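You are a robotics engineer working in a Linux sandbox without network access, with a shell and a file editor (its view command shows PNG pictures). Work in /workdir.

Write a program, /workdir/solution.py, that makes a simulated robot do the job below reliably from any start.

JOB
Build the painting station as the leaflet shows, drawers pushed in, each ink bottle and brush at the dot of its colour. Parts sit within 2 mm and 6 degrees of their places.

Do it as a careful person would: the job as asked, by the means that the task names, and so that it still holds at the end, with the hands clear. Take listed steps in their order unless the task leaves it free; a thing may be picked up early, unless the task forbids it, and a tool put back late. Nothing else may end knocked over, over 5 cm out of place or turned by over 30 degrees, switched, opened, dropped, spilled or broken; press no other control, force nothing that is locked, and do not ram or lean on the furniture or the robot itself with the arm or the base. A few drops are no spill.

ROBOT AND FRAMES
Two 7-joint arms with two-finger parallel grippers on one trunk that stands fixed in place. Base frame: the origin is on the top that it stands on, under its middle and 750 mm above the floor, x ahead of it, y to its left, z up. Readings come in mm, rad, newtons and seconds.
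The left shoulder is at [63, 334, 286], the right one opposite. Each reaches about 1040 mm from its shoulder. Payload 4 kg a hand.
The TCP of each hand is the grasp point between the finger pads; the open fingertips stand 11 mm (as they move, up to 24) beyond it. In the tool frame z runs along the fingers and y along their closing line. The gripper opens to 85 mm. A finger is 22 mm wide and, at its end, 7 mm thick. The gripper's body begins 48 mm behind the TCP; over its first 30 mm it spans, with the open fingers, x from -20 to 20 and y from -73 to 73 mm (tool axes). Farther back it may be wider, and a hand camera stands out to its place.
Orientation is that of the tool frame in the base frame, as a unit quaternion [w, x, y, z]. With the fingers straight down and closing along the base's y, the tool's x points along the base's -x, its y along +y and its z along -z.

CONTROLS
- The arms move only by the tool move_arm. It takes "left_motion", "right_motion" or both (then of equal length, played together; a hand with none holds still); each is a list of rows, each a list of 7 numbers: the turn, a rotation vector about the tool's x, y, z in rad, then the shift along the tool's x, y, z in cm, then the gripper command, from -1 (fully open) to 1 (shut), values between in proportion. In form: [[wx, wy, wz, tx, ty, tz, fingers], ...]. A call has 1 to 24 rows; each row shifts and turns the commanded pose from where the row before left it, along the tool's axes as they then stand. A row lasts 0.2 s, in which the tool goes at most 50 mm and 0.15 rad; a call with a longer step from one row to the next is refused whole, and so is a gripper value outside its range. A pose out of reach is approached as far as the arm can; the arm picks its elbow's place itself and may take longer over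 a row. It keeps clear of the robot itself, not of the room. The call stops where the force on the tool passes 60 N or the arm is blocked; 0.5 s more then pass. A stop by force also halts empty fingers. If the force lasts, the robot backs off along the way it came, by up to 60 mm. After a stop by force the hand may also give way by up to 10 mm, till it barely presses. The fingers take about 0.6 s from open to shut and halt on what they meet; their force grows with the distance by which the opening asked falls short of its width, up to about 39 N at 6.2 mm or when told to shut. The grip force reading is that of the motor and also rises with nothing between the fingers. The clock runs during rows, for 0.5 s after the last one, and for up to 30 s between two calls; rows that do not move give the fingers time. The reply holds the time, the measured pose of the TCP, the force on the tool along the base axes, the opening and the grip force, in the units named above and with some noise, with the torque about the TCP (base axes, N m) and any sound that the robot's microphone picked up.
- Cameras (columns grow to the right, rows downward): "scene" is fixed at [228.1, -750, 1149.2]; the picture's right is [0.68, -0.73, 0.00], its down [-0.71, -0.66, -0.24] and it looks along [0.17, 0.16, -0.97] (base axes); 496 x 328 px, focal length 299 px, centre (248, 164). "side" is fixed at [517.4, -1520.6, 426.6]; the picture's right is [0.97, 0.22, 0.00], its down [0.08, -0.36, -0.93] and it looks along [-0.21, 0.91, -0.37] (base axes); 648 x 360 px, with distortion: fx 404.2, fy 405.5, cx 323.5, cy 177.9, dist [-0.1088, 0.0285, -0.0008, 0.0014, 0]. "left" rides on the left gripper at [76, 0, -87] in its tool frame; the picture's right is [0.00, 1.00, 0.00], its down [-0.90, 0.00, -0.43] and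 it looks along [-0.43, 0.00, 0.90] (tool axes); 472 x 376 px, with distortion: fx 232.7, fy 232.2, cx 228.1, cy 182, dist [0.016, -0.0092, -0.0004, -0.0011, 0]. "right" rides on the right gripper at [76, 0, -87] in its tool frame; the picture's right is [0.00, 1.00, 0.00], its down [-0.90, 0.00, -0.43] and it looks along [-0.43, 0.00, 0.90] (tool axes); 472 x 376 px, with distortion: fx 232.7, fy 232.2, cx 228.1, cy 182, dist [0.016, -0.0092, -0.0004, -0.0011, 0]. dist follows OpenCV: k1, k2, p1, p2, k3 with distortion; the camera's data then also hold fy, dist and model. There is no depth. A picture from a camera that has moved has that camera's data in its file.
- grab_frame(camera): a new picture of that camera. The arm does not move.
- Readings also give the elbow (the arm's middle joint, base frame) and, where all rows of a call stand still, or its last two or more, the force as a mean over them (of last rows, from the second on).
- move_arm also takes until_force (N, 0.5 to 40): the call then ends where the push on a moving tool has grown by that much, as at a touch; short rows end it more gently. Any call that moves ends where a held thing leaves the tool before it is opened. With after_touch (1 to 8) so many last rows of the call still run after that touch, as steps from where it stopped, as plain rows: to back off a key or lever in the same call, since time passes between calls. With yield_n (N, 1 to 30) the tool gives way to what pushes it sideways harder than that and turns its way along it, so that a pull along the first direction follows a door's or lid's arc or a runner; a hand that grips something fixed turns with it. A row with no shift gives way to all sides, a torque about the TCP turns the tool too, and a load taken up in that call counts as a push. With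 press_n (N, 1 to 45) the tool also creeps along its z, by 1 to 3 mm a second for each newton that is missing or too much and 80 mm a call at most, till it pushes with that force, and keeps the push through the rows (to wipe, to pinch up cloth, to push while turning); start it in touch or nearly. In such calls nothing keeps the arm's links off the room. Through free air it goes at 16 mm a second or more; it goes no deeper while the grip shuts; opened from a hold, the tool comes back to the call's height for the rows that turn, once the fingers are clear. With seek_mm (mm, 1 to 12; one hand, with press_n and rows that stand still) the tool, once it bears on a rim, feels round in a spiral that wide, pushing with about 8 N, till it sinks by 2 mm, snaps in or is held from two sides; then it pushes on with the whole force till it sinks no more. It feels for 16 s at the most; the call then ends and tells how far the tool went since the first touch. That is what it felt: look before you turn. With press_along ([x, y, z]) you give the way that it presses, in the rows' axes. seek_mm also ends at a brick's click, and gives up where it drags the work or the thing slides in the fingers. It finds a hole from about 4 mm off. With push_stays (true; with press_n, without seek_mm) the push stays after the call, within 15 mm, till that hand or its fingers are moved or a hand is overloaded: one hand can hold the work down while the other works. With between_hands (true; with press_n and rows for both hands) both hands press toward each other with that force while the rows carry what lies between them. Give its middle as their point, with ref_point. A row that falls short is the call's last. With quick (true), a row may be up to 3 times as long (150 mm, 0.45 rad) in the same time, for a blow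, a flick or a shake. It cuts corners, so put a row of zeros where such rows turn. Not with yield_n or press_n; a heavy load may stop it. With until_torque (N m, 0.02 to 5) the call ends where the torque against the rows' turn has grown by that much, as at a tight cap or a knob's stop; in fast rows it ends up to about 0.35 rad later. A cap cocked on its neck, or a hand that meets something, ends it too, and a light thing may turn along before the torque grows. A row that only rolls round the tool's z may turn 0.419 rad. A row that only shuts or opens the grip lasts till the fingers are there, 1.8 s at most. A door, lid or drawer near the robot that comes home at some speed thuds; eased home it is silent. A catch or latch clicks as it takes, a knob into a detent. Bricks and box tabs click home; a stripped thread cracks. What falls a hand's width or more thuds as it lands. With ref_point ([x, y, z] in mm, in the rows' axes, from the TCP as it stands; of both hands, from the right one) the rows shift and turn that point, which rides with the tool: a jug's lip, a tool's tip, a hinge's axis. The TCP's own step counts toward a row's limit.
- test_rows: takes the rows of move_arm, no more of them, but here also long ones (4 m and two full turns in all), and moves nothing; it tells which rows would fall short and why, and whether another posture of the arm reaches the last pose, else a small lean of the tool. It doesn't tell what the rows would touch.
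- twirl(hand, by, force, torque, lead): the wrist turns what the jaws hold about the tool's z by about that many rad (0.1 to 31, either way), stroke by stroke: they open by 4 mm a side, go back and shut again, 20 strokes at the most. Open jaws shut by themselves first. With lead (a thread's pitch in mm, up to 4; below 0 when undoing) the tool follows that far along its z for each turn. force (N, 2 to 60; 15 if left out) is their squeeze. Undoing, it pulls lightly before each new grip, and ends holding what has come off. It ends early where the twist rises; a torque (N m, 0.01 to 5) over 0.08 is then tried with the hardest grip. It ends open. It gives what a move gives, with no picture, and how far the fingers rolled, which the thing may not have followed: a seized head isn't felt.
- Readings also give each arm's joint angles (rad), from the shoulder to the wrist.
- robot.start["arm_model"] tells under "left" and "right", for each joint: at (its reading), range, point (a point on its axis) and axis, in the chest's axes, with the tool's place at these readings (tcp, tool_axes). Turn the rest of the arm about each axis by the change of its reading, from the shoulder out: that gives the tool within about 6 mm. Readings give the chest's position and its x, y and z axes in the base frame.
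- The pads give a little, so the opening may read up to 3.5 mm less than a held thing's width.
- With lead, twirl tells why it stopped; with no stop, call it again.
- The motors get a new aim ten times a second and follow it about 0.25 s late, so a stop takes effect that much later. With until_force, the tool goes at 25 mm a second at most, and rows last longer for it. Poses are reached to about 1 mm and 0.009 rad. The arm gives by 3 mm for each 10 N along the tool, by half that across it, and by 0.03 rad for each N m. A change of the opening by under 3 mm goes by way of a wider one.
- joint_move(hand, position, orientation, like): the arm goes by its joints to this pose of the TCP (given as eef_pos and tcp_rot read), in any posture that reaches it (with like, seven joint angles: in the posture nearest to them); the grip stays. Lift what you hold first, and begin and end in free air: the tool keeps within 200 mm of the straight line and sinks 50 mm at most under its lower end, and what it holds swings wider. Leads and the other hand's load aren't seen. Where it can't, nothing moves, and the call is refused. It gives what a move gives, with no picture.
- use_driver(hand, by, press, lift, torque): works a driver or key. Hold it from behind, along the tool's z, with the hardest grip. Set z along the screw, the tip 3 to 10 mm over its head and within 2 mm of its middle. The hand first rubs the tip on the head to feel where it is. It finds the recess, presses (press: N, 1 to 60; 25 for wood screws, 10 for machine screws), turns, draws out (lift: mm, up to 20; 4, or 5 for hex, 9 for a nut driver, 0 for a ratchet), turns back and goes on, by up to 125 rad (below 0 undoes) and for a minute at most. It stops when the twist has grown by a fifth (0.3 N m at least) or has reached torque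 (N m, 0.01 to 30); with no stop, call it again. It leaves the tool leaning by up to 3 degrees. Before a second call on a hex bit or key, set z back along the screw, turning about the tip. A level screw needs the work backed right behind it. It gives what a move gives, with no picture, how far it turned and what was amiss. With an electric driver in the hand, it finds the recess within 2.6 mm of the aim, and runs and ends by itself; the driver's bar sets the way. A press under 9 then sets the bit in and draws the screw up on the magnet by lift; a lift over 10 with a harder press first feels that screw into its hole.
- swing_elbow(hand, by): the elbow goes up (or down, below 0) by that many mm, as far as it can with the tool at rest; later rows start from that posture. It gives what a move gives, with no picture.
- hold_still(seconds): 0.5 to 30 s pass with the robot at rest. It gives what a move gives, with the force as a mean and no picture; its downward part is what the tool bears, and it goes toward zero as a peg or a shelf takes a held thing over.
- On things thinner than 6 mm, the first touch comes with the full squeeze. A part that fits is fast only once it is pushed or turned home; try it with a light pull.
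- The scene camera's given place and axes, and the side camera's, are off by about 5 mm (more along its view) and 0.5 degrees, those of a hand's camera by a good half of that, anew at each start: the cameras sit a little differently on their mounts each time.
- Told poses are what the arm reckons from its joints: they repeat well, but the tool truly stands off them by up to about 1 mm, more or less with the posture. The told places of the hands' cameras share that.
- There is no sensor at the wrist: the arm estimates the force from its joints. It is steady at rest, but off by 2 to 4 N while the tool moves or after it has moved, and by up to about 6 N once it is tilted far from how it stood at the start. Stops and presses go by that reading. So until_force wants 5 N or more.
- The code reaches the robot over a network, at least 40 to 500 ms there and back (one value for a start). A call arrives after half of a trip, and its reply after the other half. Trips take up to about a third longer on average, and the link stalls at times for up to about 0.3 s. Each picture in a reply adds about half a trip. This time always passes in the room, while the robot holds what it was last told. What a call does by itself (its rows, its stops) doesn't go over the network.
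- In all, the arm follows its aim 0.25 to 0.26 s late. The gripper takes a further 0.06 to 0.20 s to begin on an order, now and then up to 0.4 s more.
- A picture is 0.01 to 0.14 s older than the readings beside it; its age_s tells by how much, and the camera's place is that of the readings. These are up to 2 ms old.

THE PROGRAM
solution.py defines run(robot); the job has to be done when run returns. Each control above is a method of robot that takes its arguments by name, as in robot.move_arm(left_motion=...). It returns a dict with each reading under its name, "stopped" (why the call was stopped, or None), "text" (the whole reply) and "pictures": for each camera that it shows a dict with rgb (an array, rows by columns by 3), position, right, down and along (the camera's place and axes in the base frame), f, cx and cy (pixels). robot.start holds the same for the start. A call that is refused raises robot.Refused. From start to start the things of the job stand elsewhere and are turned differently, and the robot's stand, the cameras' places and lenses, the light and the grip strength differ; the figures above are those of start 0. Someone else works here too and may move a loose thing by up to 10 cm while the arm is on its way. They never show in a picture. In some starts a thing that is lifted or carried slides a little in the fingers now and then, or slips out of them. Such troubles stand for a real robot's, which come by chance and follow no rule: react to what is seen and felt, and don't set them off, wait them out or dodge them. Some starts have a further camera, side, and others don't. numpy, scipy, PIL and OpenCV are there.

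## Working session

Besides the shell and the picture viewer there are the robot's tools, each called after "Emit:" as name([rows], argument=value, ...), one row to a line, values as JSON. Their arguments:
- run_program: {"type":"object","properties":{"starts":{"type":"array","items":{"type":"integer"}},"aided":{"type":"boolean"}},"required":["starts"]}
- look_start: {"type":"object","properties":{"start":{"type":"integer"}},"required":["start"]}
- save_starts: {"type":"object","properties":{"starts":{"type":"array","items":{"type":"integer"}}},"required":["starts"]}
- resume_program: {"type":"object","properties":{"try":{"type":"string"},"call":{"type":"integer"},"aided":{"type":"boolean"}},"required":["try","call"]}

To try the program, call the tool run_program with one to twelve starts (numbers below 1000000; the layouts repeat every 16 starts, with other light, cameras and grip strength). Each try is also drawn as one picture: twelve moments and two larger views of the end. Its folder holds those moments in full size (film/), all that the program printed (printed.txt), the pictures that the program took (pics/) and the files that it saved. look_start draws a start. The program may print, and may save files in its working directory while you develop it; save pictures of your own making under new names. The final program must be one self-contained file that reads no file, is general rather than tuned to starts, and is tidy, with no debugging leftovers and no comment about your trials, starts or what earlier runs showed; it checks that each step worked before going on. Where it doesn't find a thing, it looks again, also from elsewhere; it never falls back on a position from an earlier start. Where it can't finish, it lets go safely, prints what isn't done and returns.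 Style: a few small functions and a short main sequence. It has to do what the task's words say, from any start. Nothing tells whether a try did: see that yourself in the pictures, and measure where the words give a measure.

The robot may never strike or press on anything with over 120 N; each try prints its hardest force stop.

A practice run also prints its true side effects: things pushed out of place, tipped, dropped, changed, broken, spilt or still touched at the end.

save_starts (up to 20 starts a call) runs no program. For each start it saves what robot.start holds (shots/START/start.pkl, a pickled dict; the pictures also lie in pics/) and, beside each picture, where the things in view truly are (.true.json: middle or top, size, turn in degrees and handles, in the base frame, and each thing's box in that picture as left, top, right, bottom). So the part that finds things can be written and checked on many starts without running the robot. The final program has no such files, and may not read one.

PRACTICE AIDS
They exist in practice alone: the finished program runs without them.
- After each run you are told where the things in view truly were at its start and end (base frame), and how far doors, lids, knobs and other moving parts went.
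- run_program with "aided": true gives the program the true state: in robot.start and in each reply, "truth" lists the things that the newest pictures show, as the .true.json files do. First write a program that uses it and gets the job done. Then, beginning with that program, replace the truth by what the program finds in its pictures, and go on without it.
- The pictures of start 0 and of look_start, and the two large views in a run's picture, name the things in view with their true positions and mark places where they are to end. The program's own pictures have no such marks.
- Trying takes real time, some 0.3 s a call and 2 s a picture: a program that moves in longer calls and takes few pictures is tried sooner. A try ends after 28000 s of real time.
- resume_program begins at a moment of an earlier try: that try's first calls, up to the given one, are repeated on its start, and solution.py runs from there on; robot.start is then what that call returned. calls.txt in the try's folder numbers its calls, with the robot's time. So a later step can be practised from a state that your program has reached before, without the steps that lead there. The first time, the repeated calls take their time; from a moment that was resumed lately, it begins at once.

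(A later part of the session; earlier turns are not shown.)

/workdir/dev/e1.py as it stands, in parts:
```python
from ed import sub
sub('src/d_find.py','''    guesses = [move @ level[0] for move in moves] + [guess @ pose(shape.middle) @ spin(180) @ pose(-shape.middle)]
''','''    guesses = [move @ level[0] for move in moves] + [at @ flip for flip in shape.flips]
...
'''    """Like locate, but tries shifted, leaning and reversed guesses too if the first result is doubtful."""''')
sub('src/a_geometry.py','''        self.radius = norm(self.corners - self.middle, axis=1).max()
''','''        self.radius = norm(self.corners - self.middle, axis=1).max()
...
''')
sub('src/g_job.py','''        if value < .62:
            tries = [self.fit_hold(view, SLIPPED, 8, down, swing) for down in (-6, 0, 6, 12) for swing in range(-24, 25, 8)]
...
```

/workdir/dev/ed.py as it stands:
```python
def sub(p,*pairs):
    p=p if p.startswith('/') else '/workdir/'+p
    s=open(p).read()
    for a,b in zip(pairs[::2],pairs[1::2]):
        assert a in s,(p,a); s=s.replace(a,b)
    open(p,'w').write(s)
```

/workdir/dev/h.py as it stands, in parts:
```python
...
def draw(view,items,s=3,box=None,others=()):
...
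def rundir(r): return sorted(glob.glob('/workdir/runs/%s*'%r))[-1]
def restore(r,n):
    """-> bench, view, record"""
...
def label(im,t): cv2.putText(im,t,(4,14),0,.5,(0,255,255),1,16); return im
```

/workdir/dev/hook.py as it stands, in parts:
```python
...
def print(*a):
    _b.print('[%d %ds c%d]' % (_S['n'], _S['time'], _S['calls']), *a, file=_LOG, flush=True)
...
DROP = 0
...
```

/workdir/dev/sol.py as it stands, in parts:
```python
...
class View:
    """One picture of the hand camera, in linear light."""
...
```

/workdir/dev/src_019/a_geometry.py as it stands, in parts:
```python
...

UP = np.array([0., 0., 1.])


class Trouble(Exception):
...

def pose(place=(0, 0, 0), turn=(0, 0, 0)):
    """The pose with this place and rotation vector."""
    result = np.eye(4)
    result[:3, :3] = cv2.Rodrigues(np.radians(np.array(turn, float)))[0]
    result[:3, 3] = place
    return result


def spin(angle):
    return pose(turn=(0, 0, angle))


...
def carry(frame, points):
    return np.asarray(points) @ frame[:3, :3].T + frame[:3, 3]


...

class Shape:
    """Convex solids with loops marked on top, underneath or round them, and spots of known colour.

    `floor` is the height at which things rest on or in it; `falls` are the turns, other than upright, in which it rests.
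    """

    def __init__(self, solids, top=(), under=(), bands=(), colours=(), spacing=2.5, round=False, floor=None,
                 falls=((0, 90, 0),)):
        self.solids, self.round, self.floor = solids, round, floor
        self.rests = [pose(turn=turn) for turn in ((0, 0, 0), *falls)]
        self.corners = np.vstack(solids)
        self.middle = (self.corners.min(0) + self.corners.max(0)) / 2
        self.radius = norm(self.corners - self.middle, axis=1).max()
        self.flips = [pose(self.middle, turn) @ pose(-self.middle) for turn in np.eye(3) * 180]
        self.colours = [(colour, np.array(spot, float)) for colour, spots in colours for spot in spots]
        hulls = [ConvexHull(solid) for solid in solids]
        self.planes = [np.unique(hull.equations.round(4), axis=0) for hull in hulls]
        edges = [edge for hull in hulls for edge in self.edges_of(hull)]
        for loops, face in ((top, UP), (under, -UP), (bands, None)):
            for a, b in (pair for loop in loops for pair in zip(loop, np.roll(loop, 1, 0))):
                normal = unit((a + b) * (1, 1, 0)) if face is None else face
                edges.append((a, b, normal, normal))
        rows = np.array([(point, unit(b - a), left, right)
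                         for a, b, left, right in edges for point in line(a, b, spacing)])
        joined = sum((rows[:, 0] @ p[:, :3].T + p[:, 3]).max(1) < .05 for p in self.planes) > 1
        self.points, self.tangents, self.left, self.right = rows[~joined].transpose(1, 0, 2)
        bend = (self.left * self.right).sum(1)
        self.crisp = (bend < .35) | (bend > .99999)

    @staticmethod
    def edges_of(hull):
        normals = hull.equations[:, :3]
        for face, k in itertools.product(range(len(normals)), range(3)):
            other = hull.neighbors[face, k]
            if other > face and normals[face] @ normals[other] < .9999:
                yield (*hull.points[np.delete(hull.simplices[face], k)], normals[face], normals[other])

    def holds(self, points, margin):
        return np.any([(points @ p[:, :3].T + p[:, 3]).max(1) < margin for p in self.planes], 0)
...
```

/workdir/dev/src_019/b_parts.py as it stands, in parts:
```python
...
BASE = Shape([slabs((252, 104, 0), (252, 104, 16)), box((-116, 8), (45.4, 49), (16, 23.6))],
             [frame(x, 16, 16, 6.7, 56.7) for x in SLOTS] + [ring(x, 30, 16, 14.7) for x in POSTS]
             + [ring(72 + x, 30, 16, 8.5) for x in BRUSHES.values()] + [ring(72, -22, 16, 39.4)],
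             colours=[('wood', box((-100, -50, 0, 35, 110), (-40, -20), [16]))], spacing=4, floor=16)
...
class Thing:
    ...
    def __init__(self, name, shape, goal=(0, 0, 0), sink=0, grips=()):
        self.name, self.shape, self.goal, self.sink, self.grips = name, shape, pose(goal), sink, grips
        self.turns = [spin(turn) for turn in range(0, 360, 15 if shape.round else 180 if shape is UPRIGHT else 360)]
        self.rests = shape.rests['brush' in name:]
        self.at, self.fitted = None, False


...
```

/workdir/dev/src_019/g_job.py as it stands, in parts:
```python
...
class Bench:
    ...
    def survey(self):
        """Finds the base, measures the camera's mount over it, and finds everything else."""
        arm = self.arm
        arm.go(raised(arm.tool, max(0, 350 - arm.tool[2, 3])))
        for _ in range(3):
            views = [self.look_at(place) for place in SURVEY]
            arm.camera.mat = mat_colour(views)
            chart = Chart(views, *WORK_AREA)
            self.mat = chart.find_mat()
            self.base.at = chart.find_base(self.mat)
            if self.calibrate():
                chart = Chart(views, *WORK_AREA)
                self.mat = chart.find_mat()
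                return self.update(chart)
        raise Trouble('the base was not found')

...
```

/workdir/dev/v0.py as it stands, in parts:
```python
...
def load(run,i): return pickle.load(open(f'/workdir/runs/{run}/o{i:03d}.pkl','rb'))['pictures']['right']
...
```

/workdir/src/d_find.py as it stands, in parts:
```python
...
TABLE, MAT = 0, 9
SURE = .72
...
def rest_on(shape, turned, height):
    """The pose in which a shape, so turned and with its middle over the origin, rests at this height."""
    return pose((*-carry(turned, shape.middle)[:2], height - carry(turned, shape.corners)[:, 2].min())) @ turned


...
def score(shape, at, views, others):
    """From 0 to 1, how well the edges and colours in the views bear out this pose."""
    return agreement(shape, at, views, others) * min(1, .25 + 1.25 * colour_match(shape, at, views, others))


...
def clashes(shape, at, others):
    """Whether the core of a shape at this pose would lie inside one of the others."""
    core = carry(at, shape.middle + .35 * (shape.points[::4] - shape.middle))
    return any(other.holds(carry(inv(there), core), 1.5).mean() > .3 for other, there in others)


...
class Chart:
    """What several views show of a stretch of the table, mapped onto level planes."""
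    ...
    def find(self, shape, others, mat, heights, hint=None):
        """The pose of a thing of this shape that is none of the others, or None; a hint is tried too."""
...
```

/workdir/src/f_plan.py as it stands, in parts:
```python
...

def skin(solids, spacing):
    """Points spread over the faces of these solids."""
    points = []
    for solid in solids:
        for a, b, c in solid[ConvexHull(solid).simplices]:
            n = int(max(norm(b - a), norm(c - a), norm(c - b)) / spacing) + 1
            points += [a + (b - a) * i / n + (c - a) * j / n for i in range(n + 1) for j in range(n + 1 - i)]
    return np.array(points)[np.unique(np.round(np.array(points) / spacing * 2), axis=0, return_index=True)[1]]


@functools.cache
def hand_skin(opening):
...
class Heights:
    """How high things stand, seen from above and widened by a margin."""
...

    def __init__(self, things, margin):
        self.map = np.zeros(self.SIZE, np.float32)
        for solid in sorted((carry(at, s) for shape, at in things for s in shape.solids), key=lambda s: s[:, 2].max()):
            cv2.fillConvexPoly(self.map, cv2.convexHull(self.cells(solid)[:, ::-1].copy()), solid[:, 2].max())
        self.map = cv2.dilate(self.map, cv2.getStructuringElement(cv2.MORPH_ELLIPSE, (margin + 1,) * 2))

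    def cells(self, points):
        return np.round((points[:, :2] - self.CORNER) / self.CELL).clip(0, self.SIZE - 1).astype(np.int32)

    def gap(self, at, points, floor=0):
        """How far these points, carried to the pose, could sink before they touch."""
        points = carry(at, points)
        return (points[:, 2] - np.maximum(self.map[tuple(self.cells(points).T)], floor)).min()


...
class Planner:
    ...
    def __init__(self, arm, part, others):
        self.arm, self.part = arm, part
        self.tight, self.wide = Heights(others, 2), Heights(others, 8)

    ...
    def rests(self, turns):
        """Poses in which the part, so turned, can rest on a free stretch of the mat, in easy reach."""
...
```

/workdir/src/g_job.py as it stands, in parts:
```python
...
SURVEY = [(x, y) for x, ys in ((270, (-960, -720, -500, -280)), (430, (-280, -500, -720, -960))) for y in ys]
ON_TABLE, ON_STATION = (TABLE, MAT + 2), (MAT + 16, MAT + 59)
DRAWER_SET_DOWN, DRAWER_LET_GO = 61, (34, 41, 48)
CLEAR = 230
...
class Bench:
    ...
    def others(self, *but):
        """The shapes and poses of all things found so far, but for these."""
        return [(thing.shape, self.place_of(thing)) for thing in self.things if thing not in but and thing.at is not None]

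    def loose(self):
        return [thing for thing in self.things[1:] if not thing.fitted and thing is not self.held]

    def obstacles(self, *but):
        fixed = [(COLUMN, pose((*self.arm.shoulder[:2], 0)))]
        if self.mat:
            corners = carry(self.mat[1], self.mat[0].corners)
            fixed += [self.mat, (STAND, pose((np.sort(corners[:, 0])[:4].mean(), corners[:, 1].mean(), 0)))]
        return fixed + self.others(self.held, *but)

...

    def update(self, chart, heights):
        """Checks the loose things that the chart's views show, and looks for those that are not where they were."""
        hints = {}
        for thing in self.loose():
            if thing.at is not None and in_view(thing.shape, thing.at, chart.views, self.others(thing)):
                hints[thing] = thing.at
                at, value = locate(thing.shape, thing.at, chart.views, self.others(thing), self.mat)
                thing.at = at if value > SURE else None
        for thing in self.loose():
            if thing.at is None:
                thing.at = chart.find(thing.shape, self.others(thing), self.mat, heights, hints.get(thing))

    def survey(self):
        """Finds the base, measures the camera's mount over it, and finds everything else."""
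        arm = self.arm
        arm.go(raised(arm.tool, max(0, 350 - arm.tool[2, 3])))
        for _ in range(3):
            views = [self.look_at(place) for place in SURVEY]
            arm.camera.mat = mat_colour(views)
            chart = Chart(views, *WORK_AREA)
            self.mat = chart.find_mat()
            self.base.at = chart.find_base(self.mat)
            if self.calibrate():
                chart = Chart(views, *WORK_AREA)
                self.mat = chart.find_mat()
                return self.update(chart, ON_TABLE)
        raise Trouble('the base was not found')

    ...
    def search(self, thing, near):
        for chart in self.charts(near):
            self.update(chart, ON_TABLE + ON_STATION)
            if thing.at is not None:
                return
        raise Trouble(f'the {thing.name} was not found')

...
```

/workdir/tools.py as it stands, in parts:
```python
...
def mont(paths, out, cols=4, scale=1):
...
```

```bash
cd /workdir && python dev/lg.py 020 brief | sed -e 's/stopped in row [0-9]* (right hand): //g' | cut -c1-2300
```

```text
== 020_start48 ; 12 upr <14 95s text: heard: thud> <14 97s DROP: upright f 0.79 [ 259. -685.  140.]> <14 97s upright: dropped> <14 100s search: upright> <18 119s found: [ 246. -727.   20.] [-0.2  0.9  0.3] err 1> R <21 143s slid: [ 0.4 -0.  -0.3] [ 0.4 -1.4 -0.3] agree 0.83>; 29 upr <31 193s DROP: upright f 0.51 [ 244. -691.  142.]> <31 193s upright: dropped> <31 196s search: upright> <35 211s found: [ 227. -733.   20.] [-0.1  0.9  0.3] err 1> R; 46 upr <48 291s DROP: upright f 0.88 [ 230. -574.  140.]> <48 291s upright: dropped> <48 294s search: upright> <60 340s upright: the upright was not found> <60 364s search: upright> <72 416s upright: the upright was not found> <72 436s search: upright> <84 491s upright: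 the upright was not found> <84 511s search: upright> <96 564s found: [ 191. -603.   23.] [1.  0.1 0.3] err 6> <96 564s search: upright> <100 596s found: [ 189. -598.   12.] [ 1.   0.2 -0. ] err 15> <100 596s search: upright> <104 622s found: [ 190. -604.   12.] [ 1.   0.2 -0. ] err 15> <104 622s upright: no grip reaches it> <104 634s search: upright> <108 650s found: [ 189. -598.   12.] [ 1.   0.2 -0. ] err 15> <108 650s search: upright> <112 674s found: [ 189. -599.   12.] [ 1.   0.2 -0. ] err 15> <112 674s upright: no grip reaches it> <112 690s search: upright> <116 705s found: [ 189. -599.   13.] [ 1.   0.2 -0. ] err 15> <116 705s search: upright> <120 734s found: [ 188. -599.   21.] [0.9 0.3 0.3] err 6> <120 734s upright: no grip reaches it> <120 751s search: upright> <124 766s found: [ 188. -599.   22.] [0.9 0.3 0.3] err 5> <124 766s search: upright> <128 796s found: [  94. -439.   32.] [ 0.5 -0.1 -0.9] err 186> <128 796s upright: no grip reaches it> <128 810s GAVE UP: the upright could not be fitted> <128 814s Stopped: the upright could not be fitted.> <128 817s Not done: upright, deck, drawer, drawer, post, post, rail, water pot, yellow bottle, orang> <128 817s end, real 1234 cpu 278>
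== 020_start49 ; 12 upr; 19 upr; 26 upr S(-0.1,0.7,11.5)! F; 33 dec <35 190s DROP: deck f 1.09 [ 259. -653.  139.]> <35 190s deck: dropped> <35 193s search: deck> <47 269s found: [ 496. -578.   86.] [ 1.  0. -0.] err 249> <47 269s search: deck> <59 370s found: [ 500. -644.   97.] [-1. -0. -0.] err 244> <59 370s search: deck> <71 475s found: [ 500. -379.   93.] [-1. -0. -0.] err 365> <71 475s deck: no grip reaches it> <71 496s search: deck> <83 571s found: [ 501. -653.   88.] [-1.  0. -0.] err 243> <83 571s search: deck> <95 680s found: [ 496. -408.   88.] [ 1.  0. -0.] err 341> <95 680s deck: no grip reaches it> <95 714s search: deck> <107 795s found: [ 502. -571.   69.] [-1. -0. -0.] err 257> <107 795s search: deck> <119 901s found: [ 495. -633.   90.] [ 1. -0. -0.] err 239> <119 901s deck: no grip reaches it> <119 934s search: deck> <131 1005s found: [ 496. -656.   87.] [ 1.  0. -0.] err 238> <131 1005s search: deck> <143 1120s found: [ 500. -430.   89.] [-1.  0. -0.] err 329> <143 1120s deck: no grip reaches it> <143 1153s search: deck> <155 1230s found: [ 501. -649.   85.] [-1.  0. -0.] err 244> <155 1230s search: deck> <167 1340s found: [ 496. -374.   89.] [ 1.  0. -0.] err 366> <167 1340s deck: no grip reaches it> <167 1374s search: deck> <179 1456s found: [ 495. -393.   82.] [ 1. -0. -0.] err 351> <180 1492s search: deck> <192 1573s found: [ 496. -441.   86.] [ 1. -0. -0.] err 318> <192 1573s deck: no grip reaches it> <192 1607s search: deck> <204 1682s found: [ 496. -433.   87.] [ 1. -0. -0.] err 324> <204 1682s search: deck> <216 1785s found: [ 495. -649.   90.] [ 1.  0. -0.] err 238> <216 1785s deck: no grip reaches it> <216 1819s GAVE UP: the deck could not be fitted> <216 1822s Stopped: the deck could not be fitted.> <216 1826s Not done: deck, drawer, drawer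, post, post, rail, water pot, yellow bottle, orange bottle,> <216 1826s end, real 2849 cpu 996>
== 020_start50 ; 12 upr <14 106s DROP: upright f 0.34 [ 288. -799.  139.]> <14 106s upright: dropped> <14 109s search: upright> <18 129s found: [ 245. -833.   39.] [0.  0.1 1. ] err 1> <21 163s slid: [ 0.1 -0.  -0.4] [ 0.  -1.9  0. ] agree 0.84>; 25 upr; 32 upr <32 200s search: upright> <44 259s upright: the upright was not found> <44 278s search: upright> <56 336s upright: the upright was not found> <56 358s search: upright> <68 420s found: [ 397. -949.    3.] [ 0.5 -0.9 -0.1] err 185> <68 420s search: upright> <72 457s found: [ 398. -951.    3.] [ 0.4 -0.8 -0.4] err 187> <72 457s search: upright> <76 486s found: [ 398. -951.    3.] [ 0.4 -0.8 -0.4] err 187> <76 486s upright: no grip reaches it> <78 504s put: away> R <82 526s put: away> R <86 545s put: away> R <90 563s put: away> R <94 582s put: away> R <98 600s put: away> R <102 618s put: away> R <106 637s put: away> R <110 655s put: away> R <114 673s put: away> R <118 692s put: away> R <122 710s put: away> R <126 729s put: away> R <128 738s GAVE UP: the upright could not be fitted> <128 743s Stopped: the upright could not be fitted.> <128 747s Not done: upright, deck, drawer, drawer, post, post, rail, water pot, yellow bottle, orang> <128 747s end, real 1069 cpu 157>
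== 020_start51 ; 12 upr h(1.1,-0.6,-0;0.2)54 <15 94s slid: [-0.1 -0.1  0.4] [-0.4  2.2  0. ] agree 0.85> S(-0.5,-0.6,2.1)!; 19 upr <21 117s DROP: upright f 0.62 [ 308. -667.  139.]> <21 117s upright: dropped> <21 120s search: upright> <25 138s found: [ 193. -687.   12.] [ 0.5 -0.9 -0. ] err 1> <25 138s search: upright> <29 162s found: [ 193. -686.   11.] [ 0.5 -0.9  0. ] err 1> <29 162s search: upright> <33 178s found: [ 193. -686.   12.] [ 0.5 -0.8 -0. ] err 0> <33 178s upright: no grip reaches it> <33 183s search: upright> <37 199s found: [ 193. -686.   12.] [ 0.5 -0.9  0. ] err 0> <37 199s search: upright> <41 216s found: [ 193. -686.   11.] [ 0.5 -0.9  0. ] err 1> <41 216s upright: no grip reaches it> <41 220s search: upright> <45 236s found: [ 193. -686.   12.] [ 0.5 -0.8  0. ] err 0> <45 236s search: upright> <49 253s found: [ 193. -686.   11.] [ 0.5 -0.9  0. ] err 1> <49 253s upright: no grip reaches it> <49 258s search: upright> <53 273s found: [ 193. -686.   11.] [ 0.5 -0.9  0. ] err 1> <53 273s search: upright> <57 290s found: [ 193. -686.   11.] [ 0.5 -0.9  0. ] err 1> <57 290s upright: no grip reaches it> <57 295s search: upright> <61 311s found: [ 193. -686.   12.] [ 0.5 -0.8  0. ] err 0> <61 311s search: upright> <65 327s found: [ 193. -686.   12.] [ 0.5 -0.8 -0. ] err 0> <65 327s upright: no grip reaches it> <65 333s search: upright> <69 348s found: [ 193. -686.   12.] [ 0.5 -0.8  0. ] err 0> <69 348s search: upright> <73 365s found: [ 193. -686.   12.] [ 0.5 -0.8  0. ] err 1> <73 365s upright: no grip reaches it> <73 371s search: upright> <77 386s found: [ 193. -686.   11.] [ 0.5 -0.8  0. ] err 1> <77 386s search: upright> <81 403s found: [ 193. -686.   11.] [ 0.5 -0.8  0. ] err 1> <81 403s upright: no grip reaches it> <81 408s GAVE UP: the upright could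 not be fitted> <81 412s Stopped: the upright could not be fitted.> <81 415s Not done: upright, upright, deck, drawer, drawer, post, post, rail, water pot, yellow bott> <81 415s end, real 625 cpu 107>
== 020_start53 ; 12 upr; 19 upr; 26 upr; 33 dec; 40 dra <42 184s DROP: drawer f 0.83 [ 341. -671.  143.]> <42 184s drawer: dropped> <42 187s search: drawer> <46 209s found: [ 376. -700.   23.] [ 0. -0.  1.] err 1>; 52 dra R; 62 pos <64 338s DROP: post f 0.90 [ 249. -558.  152.]> <64 338s post: dropped> <64 341s search: post> <68 357s found: [ 266. -529.   59.] [ 0. -0.  1.] err 1> h(0.6,-0.1,-1.7;0.9)39 S(-1.0,-0.1,2.1)!; 75 pos <77 409s DROP: post f 0.31 [ 267. -440.  151.]> <77 409s post: dropped> <77 412s search: post> <81 428s found: [ 273. -399.   43.] [0. 0. 1.] err 1>; 88 rai; 95 wat; 102 yel; 109 ora; 116 pur <118 587s text: heard: thud> <118 589s DROP: purple bottle f 0.56 [ 343. -759.  192.]> <118 589s purple bottle: dropped> <118 592s search: purple bottle> <122 608s found: [ 372. -810.   44.] [ 0. -0.  1.] err 1>; 129 tea; 136 red <138 683s text: heard: thud> <138 686s DROP: red brush f 0.63 [ 269. -461.  213.]> <138 686s red brush: dropped> <138 688s search: red brush> <142 703s found: [ 263. -485.   28.] [ 0.1 -1.  -0. ] err 1> <142 703s search: red brush> <146 722s found: [ 263. -485.   29.] [ 0.1 -1.  -0. ] err 1> <146 722s search: red brush> <150 734s found: [ 262. -484.   28.] [ 0.1 -1.   0. ] err 1> <150 734s red brush: no grip reaches it> <150 738s search: red brush> <154 749s found: [ 263. -484.   28.] [ 0.1 -1.   0. ] err 1> <154 749s search: red brush> <158 761s found: [ 262. -484.   28.] [ 0.1 -1.   0. ] err 1> <158 761s red brush: no grip reaches it> <158 765s search: red brush> <162 776s found: [ 262. -484.   28.] [ 0.1 -1.  -0. ] err 1> <162 776s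 search: red brush> <166 788s found: [ 262. -484.   28.] [ 0.1 -1.   0. ] err 1> <166 788s red brush: no grip reaches it> <166 792s search: red brush> <170 803s found: [ 262. -484.   28.] [ 0.1 -1.   0. ] err 1> <170 803s search: red brush> <174 815s found: [ 263. -485.   29.] [ 0.1 -1.  -0. ] err 1> <174 815s red brush: no grip reaches it> <174 818s search: red brush> <178 830s found: [ 263. -484.   29.] [ 0.1 -1.   0. ] err 1> <178 830s search: red brush> <182 842s found: [ 262. -485.   29.] [ 0.1 -1.   0. ] err 1> <182 842s red brush: no grip reaches it> <182 845s search: red brush> <186 857s found: [ 262. -485.   29.] [ 0.1 -1.   0. ] err 1> <186 857s search: red brush> <190 869s found: [
== 020_start54 ; 12 upr; 19 upr <21 126s DROP: upright f 0.19 [ 196. -839.  142.]> <21 126s upright: dropped> <21 129s search: upright> <33 184s found: [ 512. -172.   27.] [-0.  0.  1.] err 666> <34 202s search: upright> <46 271s found: [ 512. -354.   27.] [-0. -0.  1.] err 518> <47 286s search: upright> <51 306s found: [ 515. -309.   23.] [-0.1 -0.2 -1. ] err 554> <51 306s upright: no grip reaches it> <53 345s put: away> R <57 367s put: away> R <61 385s put: away> R <65 401s put: away> R <69 418s put: away> R <73 441s put: away> R <77 463s put: away> R <81 480s put: away> R <85 503s put: away> R <89 526s put: away> R <93 543s put: away> R <97 561s put: away> R <101 578s put: away> R <105 596s put: away> R <107 604s GAVE UP: the upright could not be fitted> <107 608s Stopped: the upright could not be fitted.> <107 612s Not done: upright, upright, deck, drawer, drawer, post, post, rail, water pot, yellow bott> <107 612s end, real 918 cpu 134>
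== 020_start55 ; 12 upr h(0.1,0.2,0;-0)48; 19 upr; 26 upr; 33 dec <35 176s DROP: deck f 0.25 [ 344. -632.  119.]> <35 176s deck: dropped> <35 179s search: deck> <39 199s found: [ 362. -636.   15.] [0. 0. 1.] err 1>; 46 dra R <52 291s DROP: drawer f 0.88 [ 158. -548.  144.]> <52 291s drawer: dropped> <52 294s search: drawer> <64 367s found: [ 223. -537.   45.] [0.1 0.1 1. ] err 119> <64 367s search: drawer> <68 417s found: [ 223. -537.   45.] [0.1 0.1 1. ] err 119> <68 417s search: drawer> <72 431s found: [ 223. -537.   45.] [0.1 0.1 1. ] err 119> <72 431s drawer: no grip reaches it> <72 436s search: drawer> <76 449s found: [ 223. -537.   45.] [0.1 0.1 1. ] err 119> <76 449s search: drawer> <80 463s found: [ 223. -537.   45.] [0.1 0.1 1. ] err 119> <80 463s drawer: no grip reaches it> <80 467s search: drawer> <84 480s found: [ 223. -537.   45.] [0.1 0.1 1. ] err 119> <84 480s search: drawer> <88 494s found: [ 223. -537.   45.] [0.1 0.1 1. ] err 119> <88 494s drawer: no grip reaches it> <88 499s search: drawer> <92 512s found: [ 223. -537.   45.] [0.1 0.1 1. ] err 119> <92 512s search: drawer> <96 526s found: [ 223. -537.   45.] [0.1 0.1 1. ] err 119> <96 526s drawer: no grip reaches it> <96 530s search: drawer> <100 543s found: [ 223. -537.   45.] [0.1 0.1 1. ] err 119> <100 543s search: drawer> <104 557s found: [ 223. -537.   45.] [0.1 0.1 1. ] err 119> <104 557s drawer: no grip reaches it> <104 562s search: drawer> <108 575s found: [ 223. -537.   45.] [0.1 0.1 1. ] err 119> <108 575s search: drawer> <112 589s found: [ 223. -537.   45.] [0.1 0.1 1. ] err 119> <112 589s drawer: no grip reaches it> <112 594s search: drawer> <116 607s found: [ 223. -537.   45.] [0.1 0.1 1. ] err 119> <116 607s search: drawer> <120 621s found: [ 223. -537.   45.] [0.1 0.1 1. ] err 119> <120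 621s drawer: no grip reaches it> <120 626s GAVE UP: the drawer could not be fitted> <120 630s Stopped: the drawer could not be fitted.> <120 633s Not done: drawer, drawer, post, post, rail, water pot, yellow bottle, orange bottle, purpl> <120 633s end, real 1028 cpu 201>
== 020_start56 ; 12 upr <14 96s DROP: upright f 0.22 [ 228. -868.  141.]> <14 96s upright: dropped> <14 99s search: upright> <26 149s found: [ 208. -932.   45.] [ 0.2 -0.1  1. ] err 35> <26 149s search: upright> <38 216s found: [ 207. -937.   43.] [0.2 0.1 1. ] err 31> <38 216s search: upright> <50 291s upright: the upright was not found> <50 313s search: upright> <62 370s upright: the upright was not found> <62 396s search: upright> <74 441s upright: the upright was not found> <74 461s search: upright> <86 507s found: [ 193. -957.   21.] [-0.  -0.9 -0.4] err 2> <86 507s search: upright> <90 537s found: [ 193. -956.   21.] [ 0.  -0.9 -0.4] err 2> <90 537s search: upright> <94 552s found: [ 193. -956.   22.] [ 0.  -0.9 -0.4] err 2> <94 552s upright: no grip reaches it> <96 571s put: away> R <98 584s search: upright> <102 604s found: [ 193. -956.   21.] [ 0.  -0.9 -0.4] err 2> <102 604s search: upright> <106 619s found: [ 193. -956.   21.] [ 0.  -0.9 -0.4] err 2> <106 619s upright: no grip reaches it> <106 623s search: upright> <110 641s found: [ 193. -956.   21.] [ 0.  -0.9 -0.4] err 2> <110 641s search: upright> <114 656s found: [ 193. -956.   21.] [ 0.  -0.9 -0.4] err 2> <114 656s upright: no grip reaches it> <114 660s search: upright> <118 679s found: [ 193. -956.   22.] [ 0.  -0.9 -0.4] err 2> <118 679s search: upright> <122 695s found: [ 193. -956.   22.] [ 0.  -0.9 -0.4] err 2> <122 695s upright: no grip reaches it> <122 700s search: upright> <126 720s found: [ 193. -956.   21.] [ 0.  -0.9 -0.4] err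 2> <126 720s search: upright> <130 736s found: [ 193. -956.   21.] [ 0.  -0.9 -0.4] err 2> <130 736s upright: no grip reaches it> <130 740s search: upright> <134 759s found: [ 193. -956.   21.] [ 0.  -0.9 -0.4] err 2> <134 759s search: upright> <138 776s found: [ 193. -956.   21.] [ 0.  -0.9 -0.4] err 2> <138 776s upright: no grip reaches it> <138 780s search: upright> <142 800s found: [ 193. -956.   22.] [ 0.  -0.9 -0.4] err 2> <142 800s search: upright> <146 817s found: [ 193. -956.   21.] [ 0.  -0.9 -0.4] err 2> <146 817s upright: no grip reaches it> <146 821s search: upright> <150 840s found: [ 193. -956.   22.] [ 0.  -0.9 -0.4] err 2> <150 840s search: upright> <154 856s found: [ 193. -956.   22.] [ 0.  -0.9 -0.4] err 2> <154 856s upright: no grip reaches
```

```bash
cd /workdir && for r in runs/01[689]_*; do grep -B4 -A4 -E "left the tool; the commanded pose is now the measured one$|not in the fingers" $r/log.txt | grep -E "plan|hold |stopped:|found|not in the" | sed "s|^|${r#runs/} |" | cut -c1-150; done; echo; for r in runs/0{16,18,19,20}_*; do grep -H "slid:" $r/log.txt | cut -c6-120; done
```

```text
016_start5 [69 395s c215]    plan water pot [ 349.8 -362.3    9.1] score 0.91 cost 0.6 tilt 0/0
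016_start5 [70 401s c219]    hold [-0.5   0.72 -0.01] [-0.   0.   0.1] agree 0.88
016_start5 [70 406s c221]       stopped: stopped in row 13 (right hand): the held thing left the tool; the commanded pose is now the measured one
016_start5 [72 413s c226]    found: [ 350. -381.   10.] [-0. -0.  1.]
018_start47 [81 383s c243]    plan orange bottle [ 533.9 -271.5    8.9] score 0.83 cost 1.3 tilt 0/0
018_start47 [82 390s c247]    hold [-0.55  0.39 -0.02] [ 0.9 -0.  -0.3] agree 0.84
018_start47 [82 396s c249]       stopped: stopped in row 18 (right hand): the held thing left the tool; the commanded pose is now the measured one
018_start47 [84 405s c255]    found: [ 433. -549.   19.] [ 0.41 -0.91 -0.  ]
019_start42 [92 543s c286]    plan teal bottle [ 489.8 -856.9    8.9] score 0.81 cost 1.3 tilt 0/0
019_start42 [93 551s c290]    hold [-0.67  0.02 -0.06] [-0.3  0.2  0.3] agree 0.82
019_start42 [93 554s c292]       stopped: stopped in row 1 (right hand): the held thing left the tool; the commanded pose is now the measured one
019_start42 [95 564s c298]    found: [ 490. -856.    9.] [-0. -0.  1.]
019_start42 [96 569s c300]    plan teal bottle [ 489.2 -857.2    8.9] score 0.73 cost 1.3 tilt 0/0
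019_start47 [19 95s c50]    plan upright [ 244.5 -785.6   13.2] score 0.87 cost 0.3 tilt 0/0
019_start47 [20 100s c54]    hold [-0.37  0.02 -0.04] [0.2 0.1 0.1] agree 0.71
019_start47 [20 108s c57]       stopped: stopped in row 2 (right hand): the held thing left the tool; the commanded pose is now the measured one
019_start47 [22 117s c63]    found: [ 309. -620.   70.] [-0. -0. -1.]
019_start52 [37 164s c98]    plan drawer [ 298.6 -787.4    7.9] score 0.88 cost 1.6 tilt 0/0
019_start52 [38 171s c102] drawer: it is not in the fingers
019_start52 [40 180s c108]    found: [ 387. -799.    9.] [ 0. -0.  1.]
019_start52 [41 189s c110]    plan drawer [ 386.8 -798.8    8.1] score 0.90 cost 7.0 tilt 15/15
019_start52 [42 198s c114]    hold [-0.81 -0.04  0.16] [ 0.2 -0.3  0.1] agree 0.82
019_start60 [19 107s c50]    plan upright [ 249.1 -821.6   12.9] score 0.89 cost 0.3 tilt 0/0
019_start60 [20 114s c54]    hold [-0.39 -0.24 -0.02] [ 0.1  0.  -0. ] agree 0.73
019_start60 [20 116s c55]       stopped: stopped in row 4 (right hand): the held thing left the tool; the commanded pose is now the measured one
019_start60 [22 126s c61]    found: [ 249. -821.   13.] [0. 0. 1.]
019_start60 [23 132s c63]    plan upright [ 249.4 -821.3   12.7] score 0.88 cost 0.3 tilt 0/0
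019_start60 [35 180s c99]    plan deck [ 500.5 -574.4    9. ] score 0.95 cost 0.5 tilt 0/0
019_start60 [36 186s c103]    hold [-0.18  0.55 -0.14] [ 0.3 -0.  -0. ] agree 0.87
019_start60 [36 188s c105]       stopped: stopped in row 2 (right hand): the held thing left the tool; the commanded pose is now the measured one
019_start60 [38 198s c111]    found: [ 500. -574.    9.] [0. 0. 1.]
019_start60 [39 203s c113]    plan deck [ 499.5 -574.3    8.9] score 0.93 cost 0.5 tilt 0/0
019_start62 [31 142s c84]    plan deck [ 485.1 -632.2    8.8] score 0.94 cost 0.5 tilt 0/0
019_start62 [32 148s c88]    hold [ 0.2  -0.3  -0.17] [-0.1  0.1  0. ] agree 0.93
019_start62 [32 152s c90]       stopped: stopped in row 11 (right hand): the held thing left the tool; the commanded pose is now the measured one
019_start62 [34 164s c98]    found: [ 450. -638.    9.] [ 0. -0.  1.]
019_start62 [35 173s c100]    plan deck [ 449.8 -638.2    8.9] score 0.94 cost 0.5 tilt 0/0
019_start62 [36 179s c104]    hold [ 0.29 -0.14 -0.12] [-0.3 -0.   0.1] agree 0.88
019_start62 [36 182s c106]       stopped: stopped in row 7 (right hand): the held thing left the tool; the commanded pose is now the measured one
019_start62 [38 190s c112]    found: [ 451. -638.    9.] [ 0. -0.  1.]
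019_start62 [39 196s c114]    plan deck [ 451.1 -638.4    9. ] score 0.94 cost 0.5 tilt 0/0
019_start62 [103 618s c318]    plan teal bottle [ 439.8 -832.2   12.5] score 0.84 cost 3.1 tilt 3/15
019_start62 [104 635s c325]    hold [-1.14 -0.   -0.15] [ 0.3  0.1 -2.7] agree 0.29
019_start62 [104 651s c331]       stopped: stopped in row 4 (right hand): the held thing left the tool; the commanded pose is now the measured one

018_start42/log.txt:[42 263s c124]    slid: [  5.5   0.5 -13.7] [-0.  25.4 -0.5] agree 0.44
018_start42/log.txt:[43 284s c129]    slid: [10.6 -0.6  2.8] [ 0.2 36.5 -0.1] agree 0.59
018_start42/log.txt:[120 799s c371]    slid: [-3.8 -0.1 -0.4] [ 0.2 -6.6 -0. ] agree 0.87
018_start42/log.txt:[124 839s c387]    slid: [-0.1  0.   0.4] [ 0.1  3.8 -0. ] agree 0.65
019_start63/log.txt:[21 124s c61]    slid: [-0.1  0.   1.4] [ 0.1  4.4 -0.1] agree 0.65
019_start63/log.txt:[22 138s c69]    slid: [0.6 0.  3.5] [ 0.1 -4.9 -0.1] agree 0.84
020_start48/log.txt:[21 143s c61]    slid: [ 0.4 -0.  -0.3] [ 0.4 -1.4 -0.3] agree 0.83
020_start50/log.txt:[21 163s c65]    slid: [ 0.1 -0.  -0.4] [ 0.  -1.9  0. ] agree 0.84
020_start51/log.txt:[15 94s c40]    slid: [-0.1 -0.1  0.4] [-0.4  2.2  0. ] agree 0.85
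020_start53/log.txt:[208 963s c576]    slid: [-1.1  0.1 -0.1] [ 0.2 -5.9 -0.1] agree 0.88
020_start53/log.txt:[213 986s c590]    slid: [ 0.  -0.   0.2] [ 0.   1.1 -0. ] agree 0.90
```

```bash
cd /workdir
cat > /tmp/e5.py <<'EOF'
from ed import sub
A='src/a_geometry.py'; D='src/d_find.py'; F='src/f_plan.py'; G='src/g_job.py'
skin='''def skin(solids, spacing):
    """Points spread over the faces of these solids."""
    points = []
    for solid in solids:
        for a, b, c in solid[ConvexHull(solid).simplices]:
            n = int(max(norm(b - a), norm(c - a), norm(c - b)) / spacing) + 1
            points += [a + (b - a) * i / n + (c - a) * j / n for i in range(n + 1) for j in range(n + 1 - i)]
    return np.array(points)[np.unique(np.round(np.array(points) / spacing * 2), axis=0, return_index=True)[1]]


'''
sub(F, skin, '')
sub(A, 'class Shape:\n', skin + 'class Shape:\n')
sub(A, '''    @staticmethod
    def edges_of''', '''    @functools.cached_property
    def skin(self):
        return skin(self.solids, 6)

    @staticmethod
    def edges_of''')
sub(F, '''    def gap(self, at, points, floor=0):
        """How far these points, carried to the pose, could sink before they touch."""
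        points = carry(at, points)
        return (points[:, 2] - np.maximum(self.map[tuple(self.cells(points).T)], floor)).min()
''', '''    def gaps(self, points):
        return points[:, 2] - self.map[tuple(self.cells(points).T)]

    def gap(self, at, points):
        """How far these points, carried to the pose, could sink before they touch."""
        return self.gaps(carry(at, points)).min()

    def bears(self, shape, at, play):
        """Whether the shape could rest at this pose, on what lies within that play beneath it."""
        points = carry(at, shape.skin)
        feet = points[self.gaps(points) < play, :2].astype(np.float32)
        if len(feet) == 0 or points[:, 2].min() < -play:
            return False
        return cv2.pointPolygonTest(cv2.convexHull(feet), carry(at, shape.middle)[:2].tolist(), True) > -play
''')
sub(F, '''    def __init__(self, things, margin):
        self.map = np.zeros(self.SIZE, np.float32)
''', '''    def __init__(self, things, margin, floor=0):
        self.map = np.zeros(self.SIZE, np.float32)
''')
sub(F, "(margin + 1,) * 2))\n", "(margin + 1,) * 2)).clip(floor)\n")
EOF
PYTHONPATH=dev python /tmp/e5.py; sed -n '/    def votes/,$p' src/d_find.py
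```

```text
    def votes(self, shape, rest, height):
        """The poses in which the shape, resting so, best explains the edges and colours, with their votes."""
        at = rest_on(shape, shape.rests[rest], height)
        shown = shape.outline(at, UP * 900)[0]
        shown = shown[np.abs(shape.tangents[shown] @ at[2, :3]) < .2]
        shown = shown[np.linspace(0, len(shown) - 1, min(len(shown), 48)).astype(int)]
        size = norm(carry(at, shape.corners)[:, :2], axis=1).max()
        share = min(.6, size / 50)
        yaws = np.linspace(0, 360, 1 if shape.round and rest == 0 else int(size * 1.3), endpoint=False)
        totals = np.zeros((len(yaws), *self.grid.shape[:2]), np.float32)
        for yaw, total in zip(yaws, totals):
            turned = spin(yaw) @ at
            for point, (x, y, _) in zip(carry(turned, shape.points[shown]), shape.tangents[shown] @ turned[:3, :3].T):
                for values, weight in zip(self.edges(3 * round(point[2] / 3)), (x * x - y * y, 2 * x * y)):
                    self.add(total, values, point, weight * share / len(shown))
            for colour, spot in shape.colours:
                point = carry(turned, spot)
                self.add(total, self.spots(3 * round(point[2] / 3), colour), point, (1 - share) / len(shape.colours))
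        best = cv2.GaussianBlur(totals.max(0), (0, 0), .3 if share > .3 else 1.2)
        peaks = sorted(zip(*np.nonzero(best == cv2.dilate(best, np.ones((7, 7))))), key=lambda cell: -best[cell])
        return [(best[cell], pose(self.grid[cell]) @ spin(yaws[totals[:, cell[0], cell[1]].argmax()]) @ at)
                for cell in peaks[:30]]

    def find_base(self, mat):
        """Roughly where the base is; each view is judged alone, as they need not agree before calibration."""
        guesses = [at @ spin(turn) for _, at in self.votes(BASE, 0, MAT)[:2] for turn in (0, 180)]
        fits = [[locate(BASE, at, [view], [], mat, 6, 5) for view in self.views] for at in guesses]
        return max(max(fits, key=lambda row: sum(value for _, value in row)), key=lambda pair: pair[1])[0]

    def find(self, shape, others, mat, heights, hint=None):
        """The pose of a thing of this shape that is none of the others, or None; a hint is tried too."""
        def possible(at):
            middle, low = carry(at, shape.middle), carry(at, shape.corners)[:, 2].min() < MAT / 2
            beyond = (np.abs(carry(inv(mat[1]), middle)) - mat[0].corners.max(0))[:2].max()
            return ((beyond > -shape.radius / 2 if low else beyond < shape.radius / 4)
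                    and middle[0] < carry(mat[1], mat[0].corners)[:, 0].max() + 22 and not clashes(shape, at, others))

        def value_of(found):
            return found[1] * possible(found[0])

        def better(best, guess, handicap=0):
            found = relocate(shape, guess, self.views, others, mat)
            return found if value_of(found) > best[1] + handicap else best

        best = (None, .5) if hint is None else better((None, .5), hint)
        for rest in range(len(shape.rests)):
            votes = [(vote, at) for z in heights for vote, at in self.votes(shape, rest, z)
                     if z < max(MAT, *floors(carry(at, shape.middle), others)) + 3]
            tries = []
            for guess in itertools.islice((at for _, at in sorted(votes, key=lambda vote: -vote[0]) if possible(at)), 7):
                tries.append((value_of(locate(shape, guess, self.views, others, mat)), guess))
                if tries[-1][0] > .85:
                    break
            if tries:
                best = better(best, max(tries, key=lambda pair: pair[0])[1], 0 if shape.round or rest == 0 else .15)
            if best[1] > SURE:
                break
        return best[0]
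```

```bash
cd /workdir && cat > /tmp/e6.py <<'EOF'
from ed import sub
A='src/a_geometry.py'; B='src/b_parts.py'; D='src/d_find.py'; F='src/f_plan.py'; G='src/g_job.py'
sub(A, '''        self.solids, self.round, self.floor = solids, round, floor
        self.rests = [pose(turn=turn) for turn in ((0, 0, 0), *falls)]
''', '''        self.solids, self.round, self.floor, self.rests = solids, round, floor, (UNTURNED, *falls)
''')
sub(A, "UP = np.array([0., 0., 1.])\n", "UP = np.array([0., 0., 1.])\nUNTURNED = 0, 0, 0\n")
sub(A, "def pose(place=(0, 0, 0), turn=(0, 0, 0)):", "def pose(place=(0, 0, 0), turn=UNTURNED):")
sub(B, "self.rests = shape.rests['brush' in name:]", "self.rests = [pose(turn=turn) for turn in shape.rests['brush' in name:]]")
sub(D, '''    def votes(self, shape, rest, height):
        """The poses in which the shape, resting so, best explains the edges and colours, with their votes."""
        at = rest_on(shape, shape.rests[rest], height)
''', '''    def votes(self, shape, turn, height):
        """The poses in which the shape, so turned and at this height, best explains the edges and colours, with votes."""
        at = rest_on(shape, pose(turn=turn), height)
''')
sub(D, "@ at[2, :3]) < .2]", "@ at[2, :3]) < .75]")
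sub(D, "1 if shape.round and rest == 0 else", "1 if shape.round and turn == UNTURNED else")
sub(D, "self.votes(BASE, 0, MAT)", "self.votes(BASE, UNTURNED, MAT)")
s=open(D).read(); s=s[:s.index('\n    def find(self')]+'''

class Search:
    """Looks on a chart for a thing of this shape that is none of the others; `at` is the best pose so far."""

    def __init__(self, chart, shape, others, mat, ground):
        self.chart, self.shape, self.others, self.mat, self.ground = chart, shape, others, mat, ground
        self.at, self.value = None, .5

    def possible(self, at, play):
        """Whether the thing could rest so, give or take that play."""
        shape, (mat, there) = self.shape, self.mat
        middle, low = carry(at, shape.middle), carry(at, shape.corners)[:, 2].min() < MAT / 2
        beyond = (np.abs(carry(inv(there), middle)) - mat.corners.max(0))[:2].max()
        return (middle[0] < carry(there, mat.corners)[:, 0].max() + 22 and (beyond > -shape.radius / 2 or not low)
                and self.ground.bears(shape, at, play) and not clashes(shape, at, self.others))

    def refined(self, method, guess):
        at, value = method(self.shape, guess, self.chart.views, self.others, self.mat)
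        return value * self.possible(at, 5), at

    def consider(self, guesses, handicap=0):
        """Refines the guesses and keeps the best if it beats the pose so far."""
        tries = [(-1, None)]
        for guess in itertools.takewhile(lambda _: tries[-1][0] < .85, guesses):
            value, at = self.refined(locate, guess)
            tries.append((value, at if value else guess))
        if len(tries) > 1:
            value, at = self.refined(relocate, max(tries, key=first)[1])
            self.value, self.at = (value, at) if value > self.value + handicap else (self.value, self.at)

    def guesses(self, turn, heights, count):
        votes = sorted((vote for z in heights for vote in self.chart.votes(self.shape, turn, z)), key=first)
        return itertools.islice((at for _, at in votes[::-1] if self.possible(at, 9)), count)

    def on_table(self):
        """Tries the ways in which the thing rests on a level surface."""
        for turn in self.shape.rests:
            if self.value < SURE or turn == UNTURNED:
                self.consider(self.guesses(turn, (TABLE, MAT + 2), 6), 0 if self.shape.round or turn == UNTURNED else .15)

    def anywhere(self):
        """Tries it at all heights and leaning in all ways, as it may lie after a fall."""
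        steps = np.arange(-180, 180, 22.5)
        turns = [(0, step, 0) for step in steps if step >= 0 or not self.shape.round]
        if not self.shape.round:
            turns += [(step, 0, 0) for step in steps] + [tuple(90 * spin(step)[:3, 0]) for step in steps]
        guesses = [at for turn in turns for at in self.guesses(turn, range(6, 80, 17), 4)]
        guesses.sort(key=lambda at: -score(self.shape, at, self.chart.views, self.others))
        self.consider(guesses[:24])
'''+'\n\n'; open(D,'w').write(s)
sub(A, "def spin(angle):", "def first(pair):\n    return pair[0]\n\n\ndef spin(angle):")
sub(G, '''    def update(self, chart, heights):
''', '''    def update(self, chart, wanted=None):
''')
sub(G, '''        for thing in self.loose():
            if thing.at is None:
                thing.at = chart.find(thing.shape, self.others(thing), self.mat, heights, hints.get(thing))
''', '''        for thing in self.loose():
            if thing.at is None:
                search = Search(chart, thing.shape, self.others(thing), self.mat, Heights(self.obstacles(thing), 4))
                search.consider([hints[thing]] if thing in hints else [])
                search.on_table()
                if thing is wanted and search.value < .8:
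                    search.anywhere()
                thing.at = search.at
''')
sub(G, "self.update(chart, ON_TABLE + ON_STATION)", "self.update(chart, thing)")
sub(G, "self.update(chart, ON_TABLE)", "self.update(chart)")
sub(G, "ON_TABLE, ON_STATION = (TABLE, MAT + 2), (MAT + 16, MAT + 59)\n", "")
EOF
PYTHONPATH=dev python /tmp/e6.py; cd dev; cat > t35.py <<'EOF'
# t35.py run:n:part ... : redo an orbit search (views n..n+3) for part index; draws the result
from h import *
ims=[]
for a in sys.argv[1:]:
    r,n,k=a.split(':'); n=int(n); b,_,d=restore(r,n); recs=[pickle.load(open(f'{rundir(r)}/v{i:03d}.pkl','rb')) for i in range(n,n+4)]
    views=[View(b.arm.camera,x['picture'],x['state']['width']) for x in recs]; p=b.parts[int(k)]; p.at=None
    c=np.mean([carry(v.tool,[0,0,(v.tool[2,3]-9)/-v.tool[2,2]]) for v in views],0)
    ch=Chart(views,(c[0]-170,c[0]+170),(c[1]-170,c[1]+170)); t0=time.time()
    s=Search(ch,p.shape,b.others(p),b.mat,Heights(b.obstacles(p),4)); s.on_table(); v1,t1=s.value,time.time()-t0; s.anywhere()
    T={tuple(x['centre']) for rec in recs for x in rec['truth'] or () if all(w in x['name'] for w in p.name.split())}
    T=[x for x in T if all(norm(np.array(x)-carry(at,sh.middle))>4 for sh,at in b.others(p))]
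    print(a,p.name,'centre',c[:2].round(),'table %.2f %.0fs'%(v1,t1),'any %.2f %.0fs'%(s.value,time.time()-t0),None if s.at is None else (carry(s.at,p.shape.middle).round(),s.at[2,:3]),'truth',T,flush=True)
    m=T[0] if T else c
    ims+=[label(draw(v,[] if s.at is None else [(p.shape,s.at)],2,(m,65),b.others(p)),a[4:]) for v in views]
mont(ims,'/workdir/v/a.png',8)
EOF
python t35.py 020_start48:48:2 020_start49:35:3 020_start54:21:1 020_start55:52:4 020_start56:14:0 020_start50:14:0 020_start51:21:1 020_start53:138:14
```

```text
020_start48:48:2 upright centre [ 230. -574.] table 0.51 5s any 0.91 29s (array([ 187., -601.,   27.]), array([-0.84, -0.54,  0.02])) truth [(188.0, -600.0, 27.0)]
020_start49:35:3 deck centre [ 259. -653.] table 0.50 22s any 0.89 67s (array([ 259., -652.,   73.]), array([ 0., -0.,  1.])) truth [(258.0, -652.0, 73.0)]
020_start54:21:1 upright centre [ 230. -839.] table 0.50 11s any 0.89 37s (array([ 191., -890.,   28.]), array([ 1.  ,  0.04, -0.05])) truth [(191.0, -889.0, 26.0)]
020_start55:52:4 drawer centre [ 230. -547.] table 0.83 20s any 0.83 52s (array([ 110., -573.,   35.]), array([-0.19,  0.63, -0.75])) truth [(111.0, -574.0, 35.0)]
020_start56:14:0 upright centre [ 230. -868.] table 0.93 6s any 0.93 34s (array([ 194., -956.,   22.]), array([-0.91, -0.  , -0.41])) truth [(195.0, -956.0, 22.0)]
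020_start50:14:0 upright centre [ 288. -800.] table 0.50 11s any 0.91 36s (array([ 233., -865.,   26.]), array([ 1.  , -0.  ,  0.01])) truth [(232.0, -865.0, 26.0)]
020_start51:21:1 upright centre [ 309. -667.] table 0.90 4s any 0.90 30s (array([ 193., -687.,   12.]), array([-1.,  0., -0.])) truth [(193.0, -686.0, 12.0)]
020_start53:138:14 red brush centre [ 268. -461.] table 0.50 11s any 0.79 27s (array([ 263., -485.,   28.]), array([-1.  ,  0.06, -0.  ])) truth [(263.0, -485.0, 29.0)]
```

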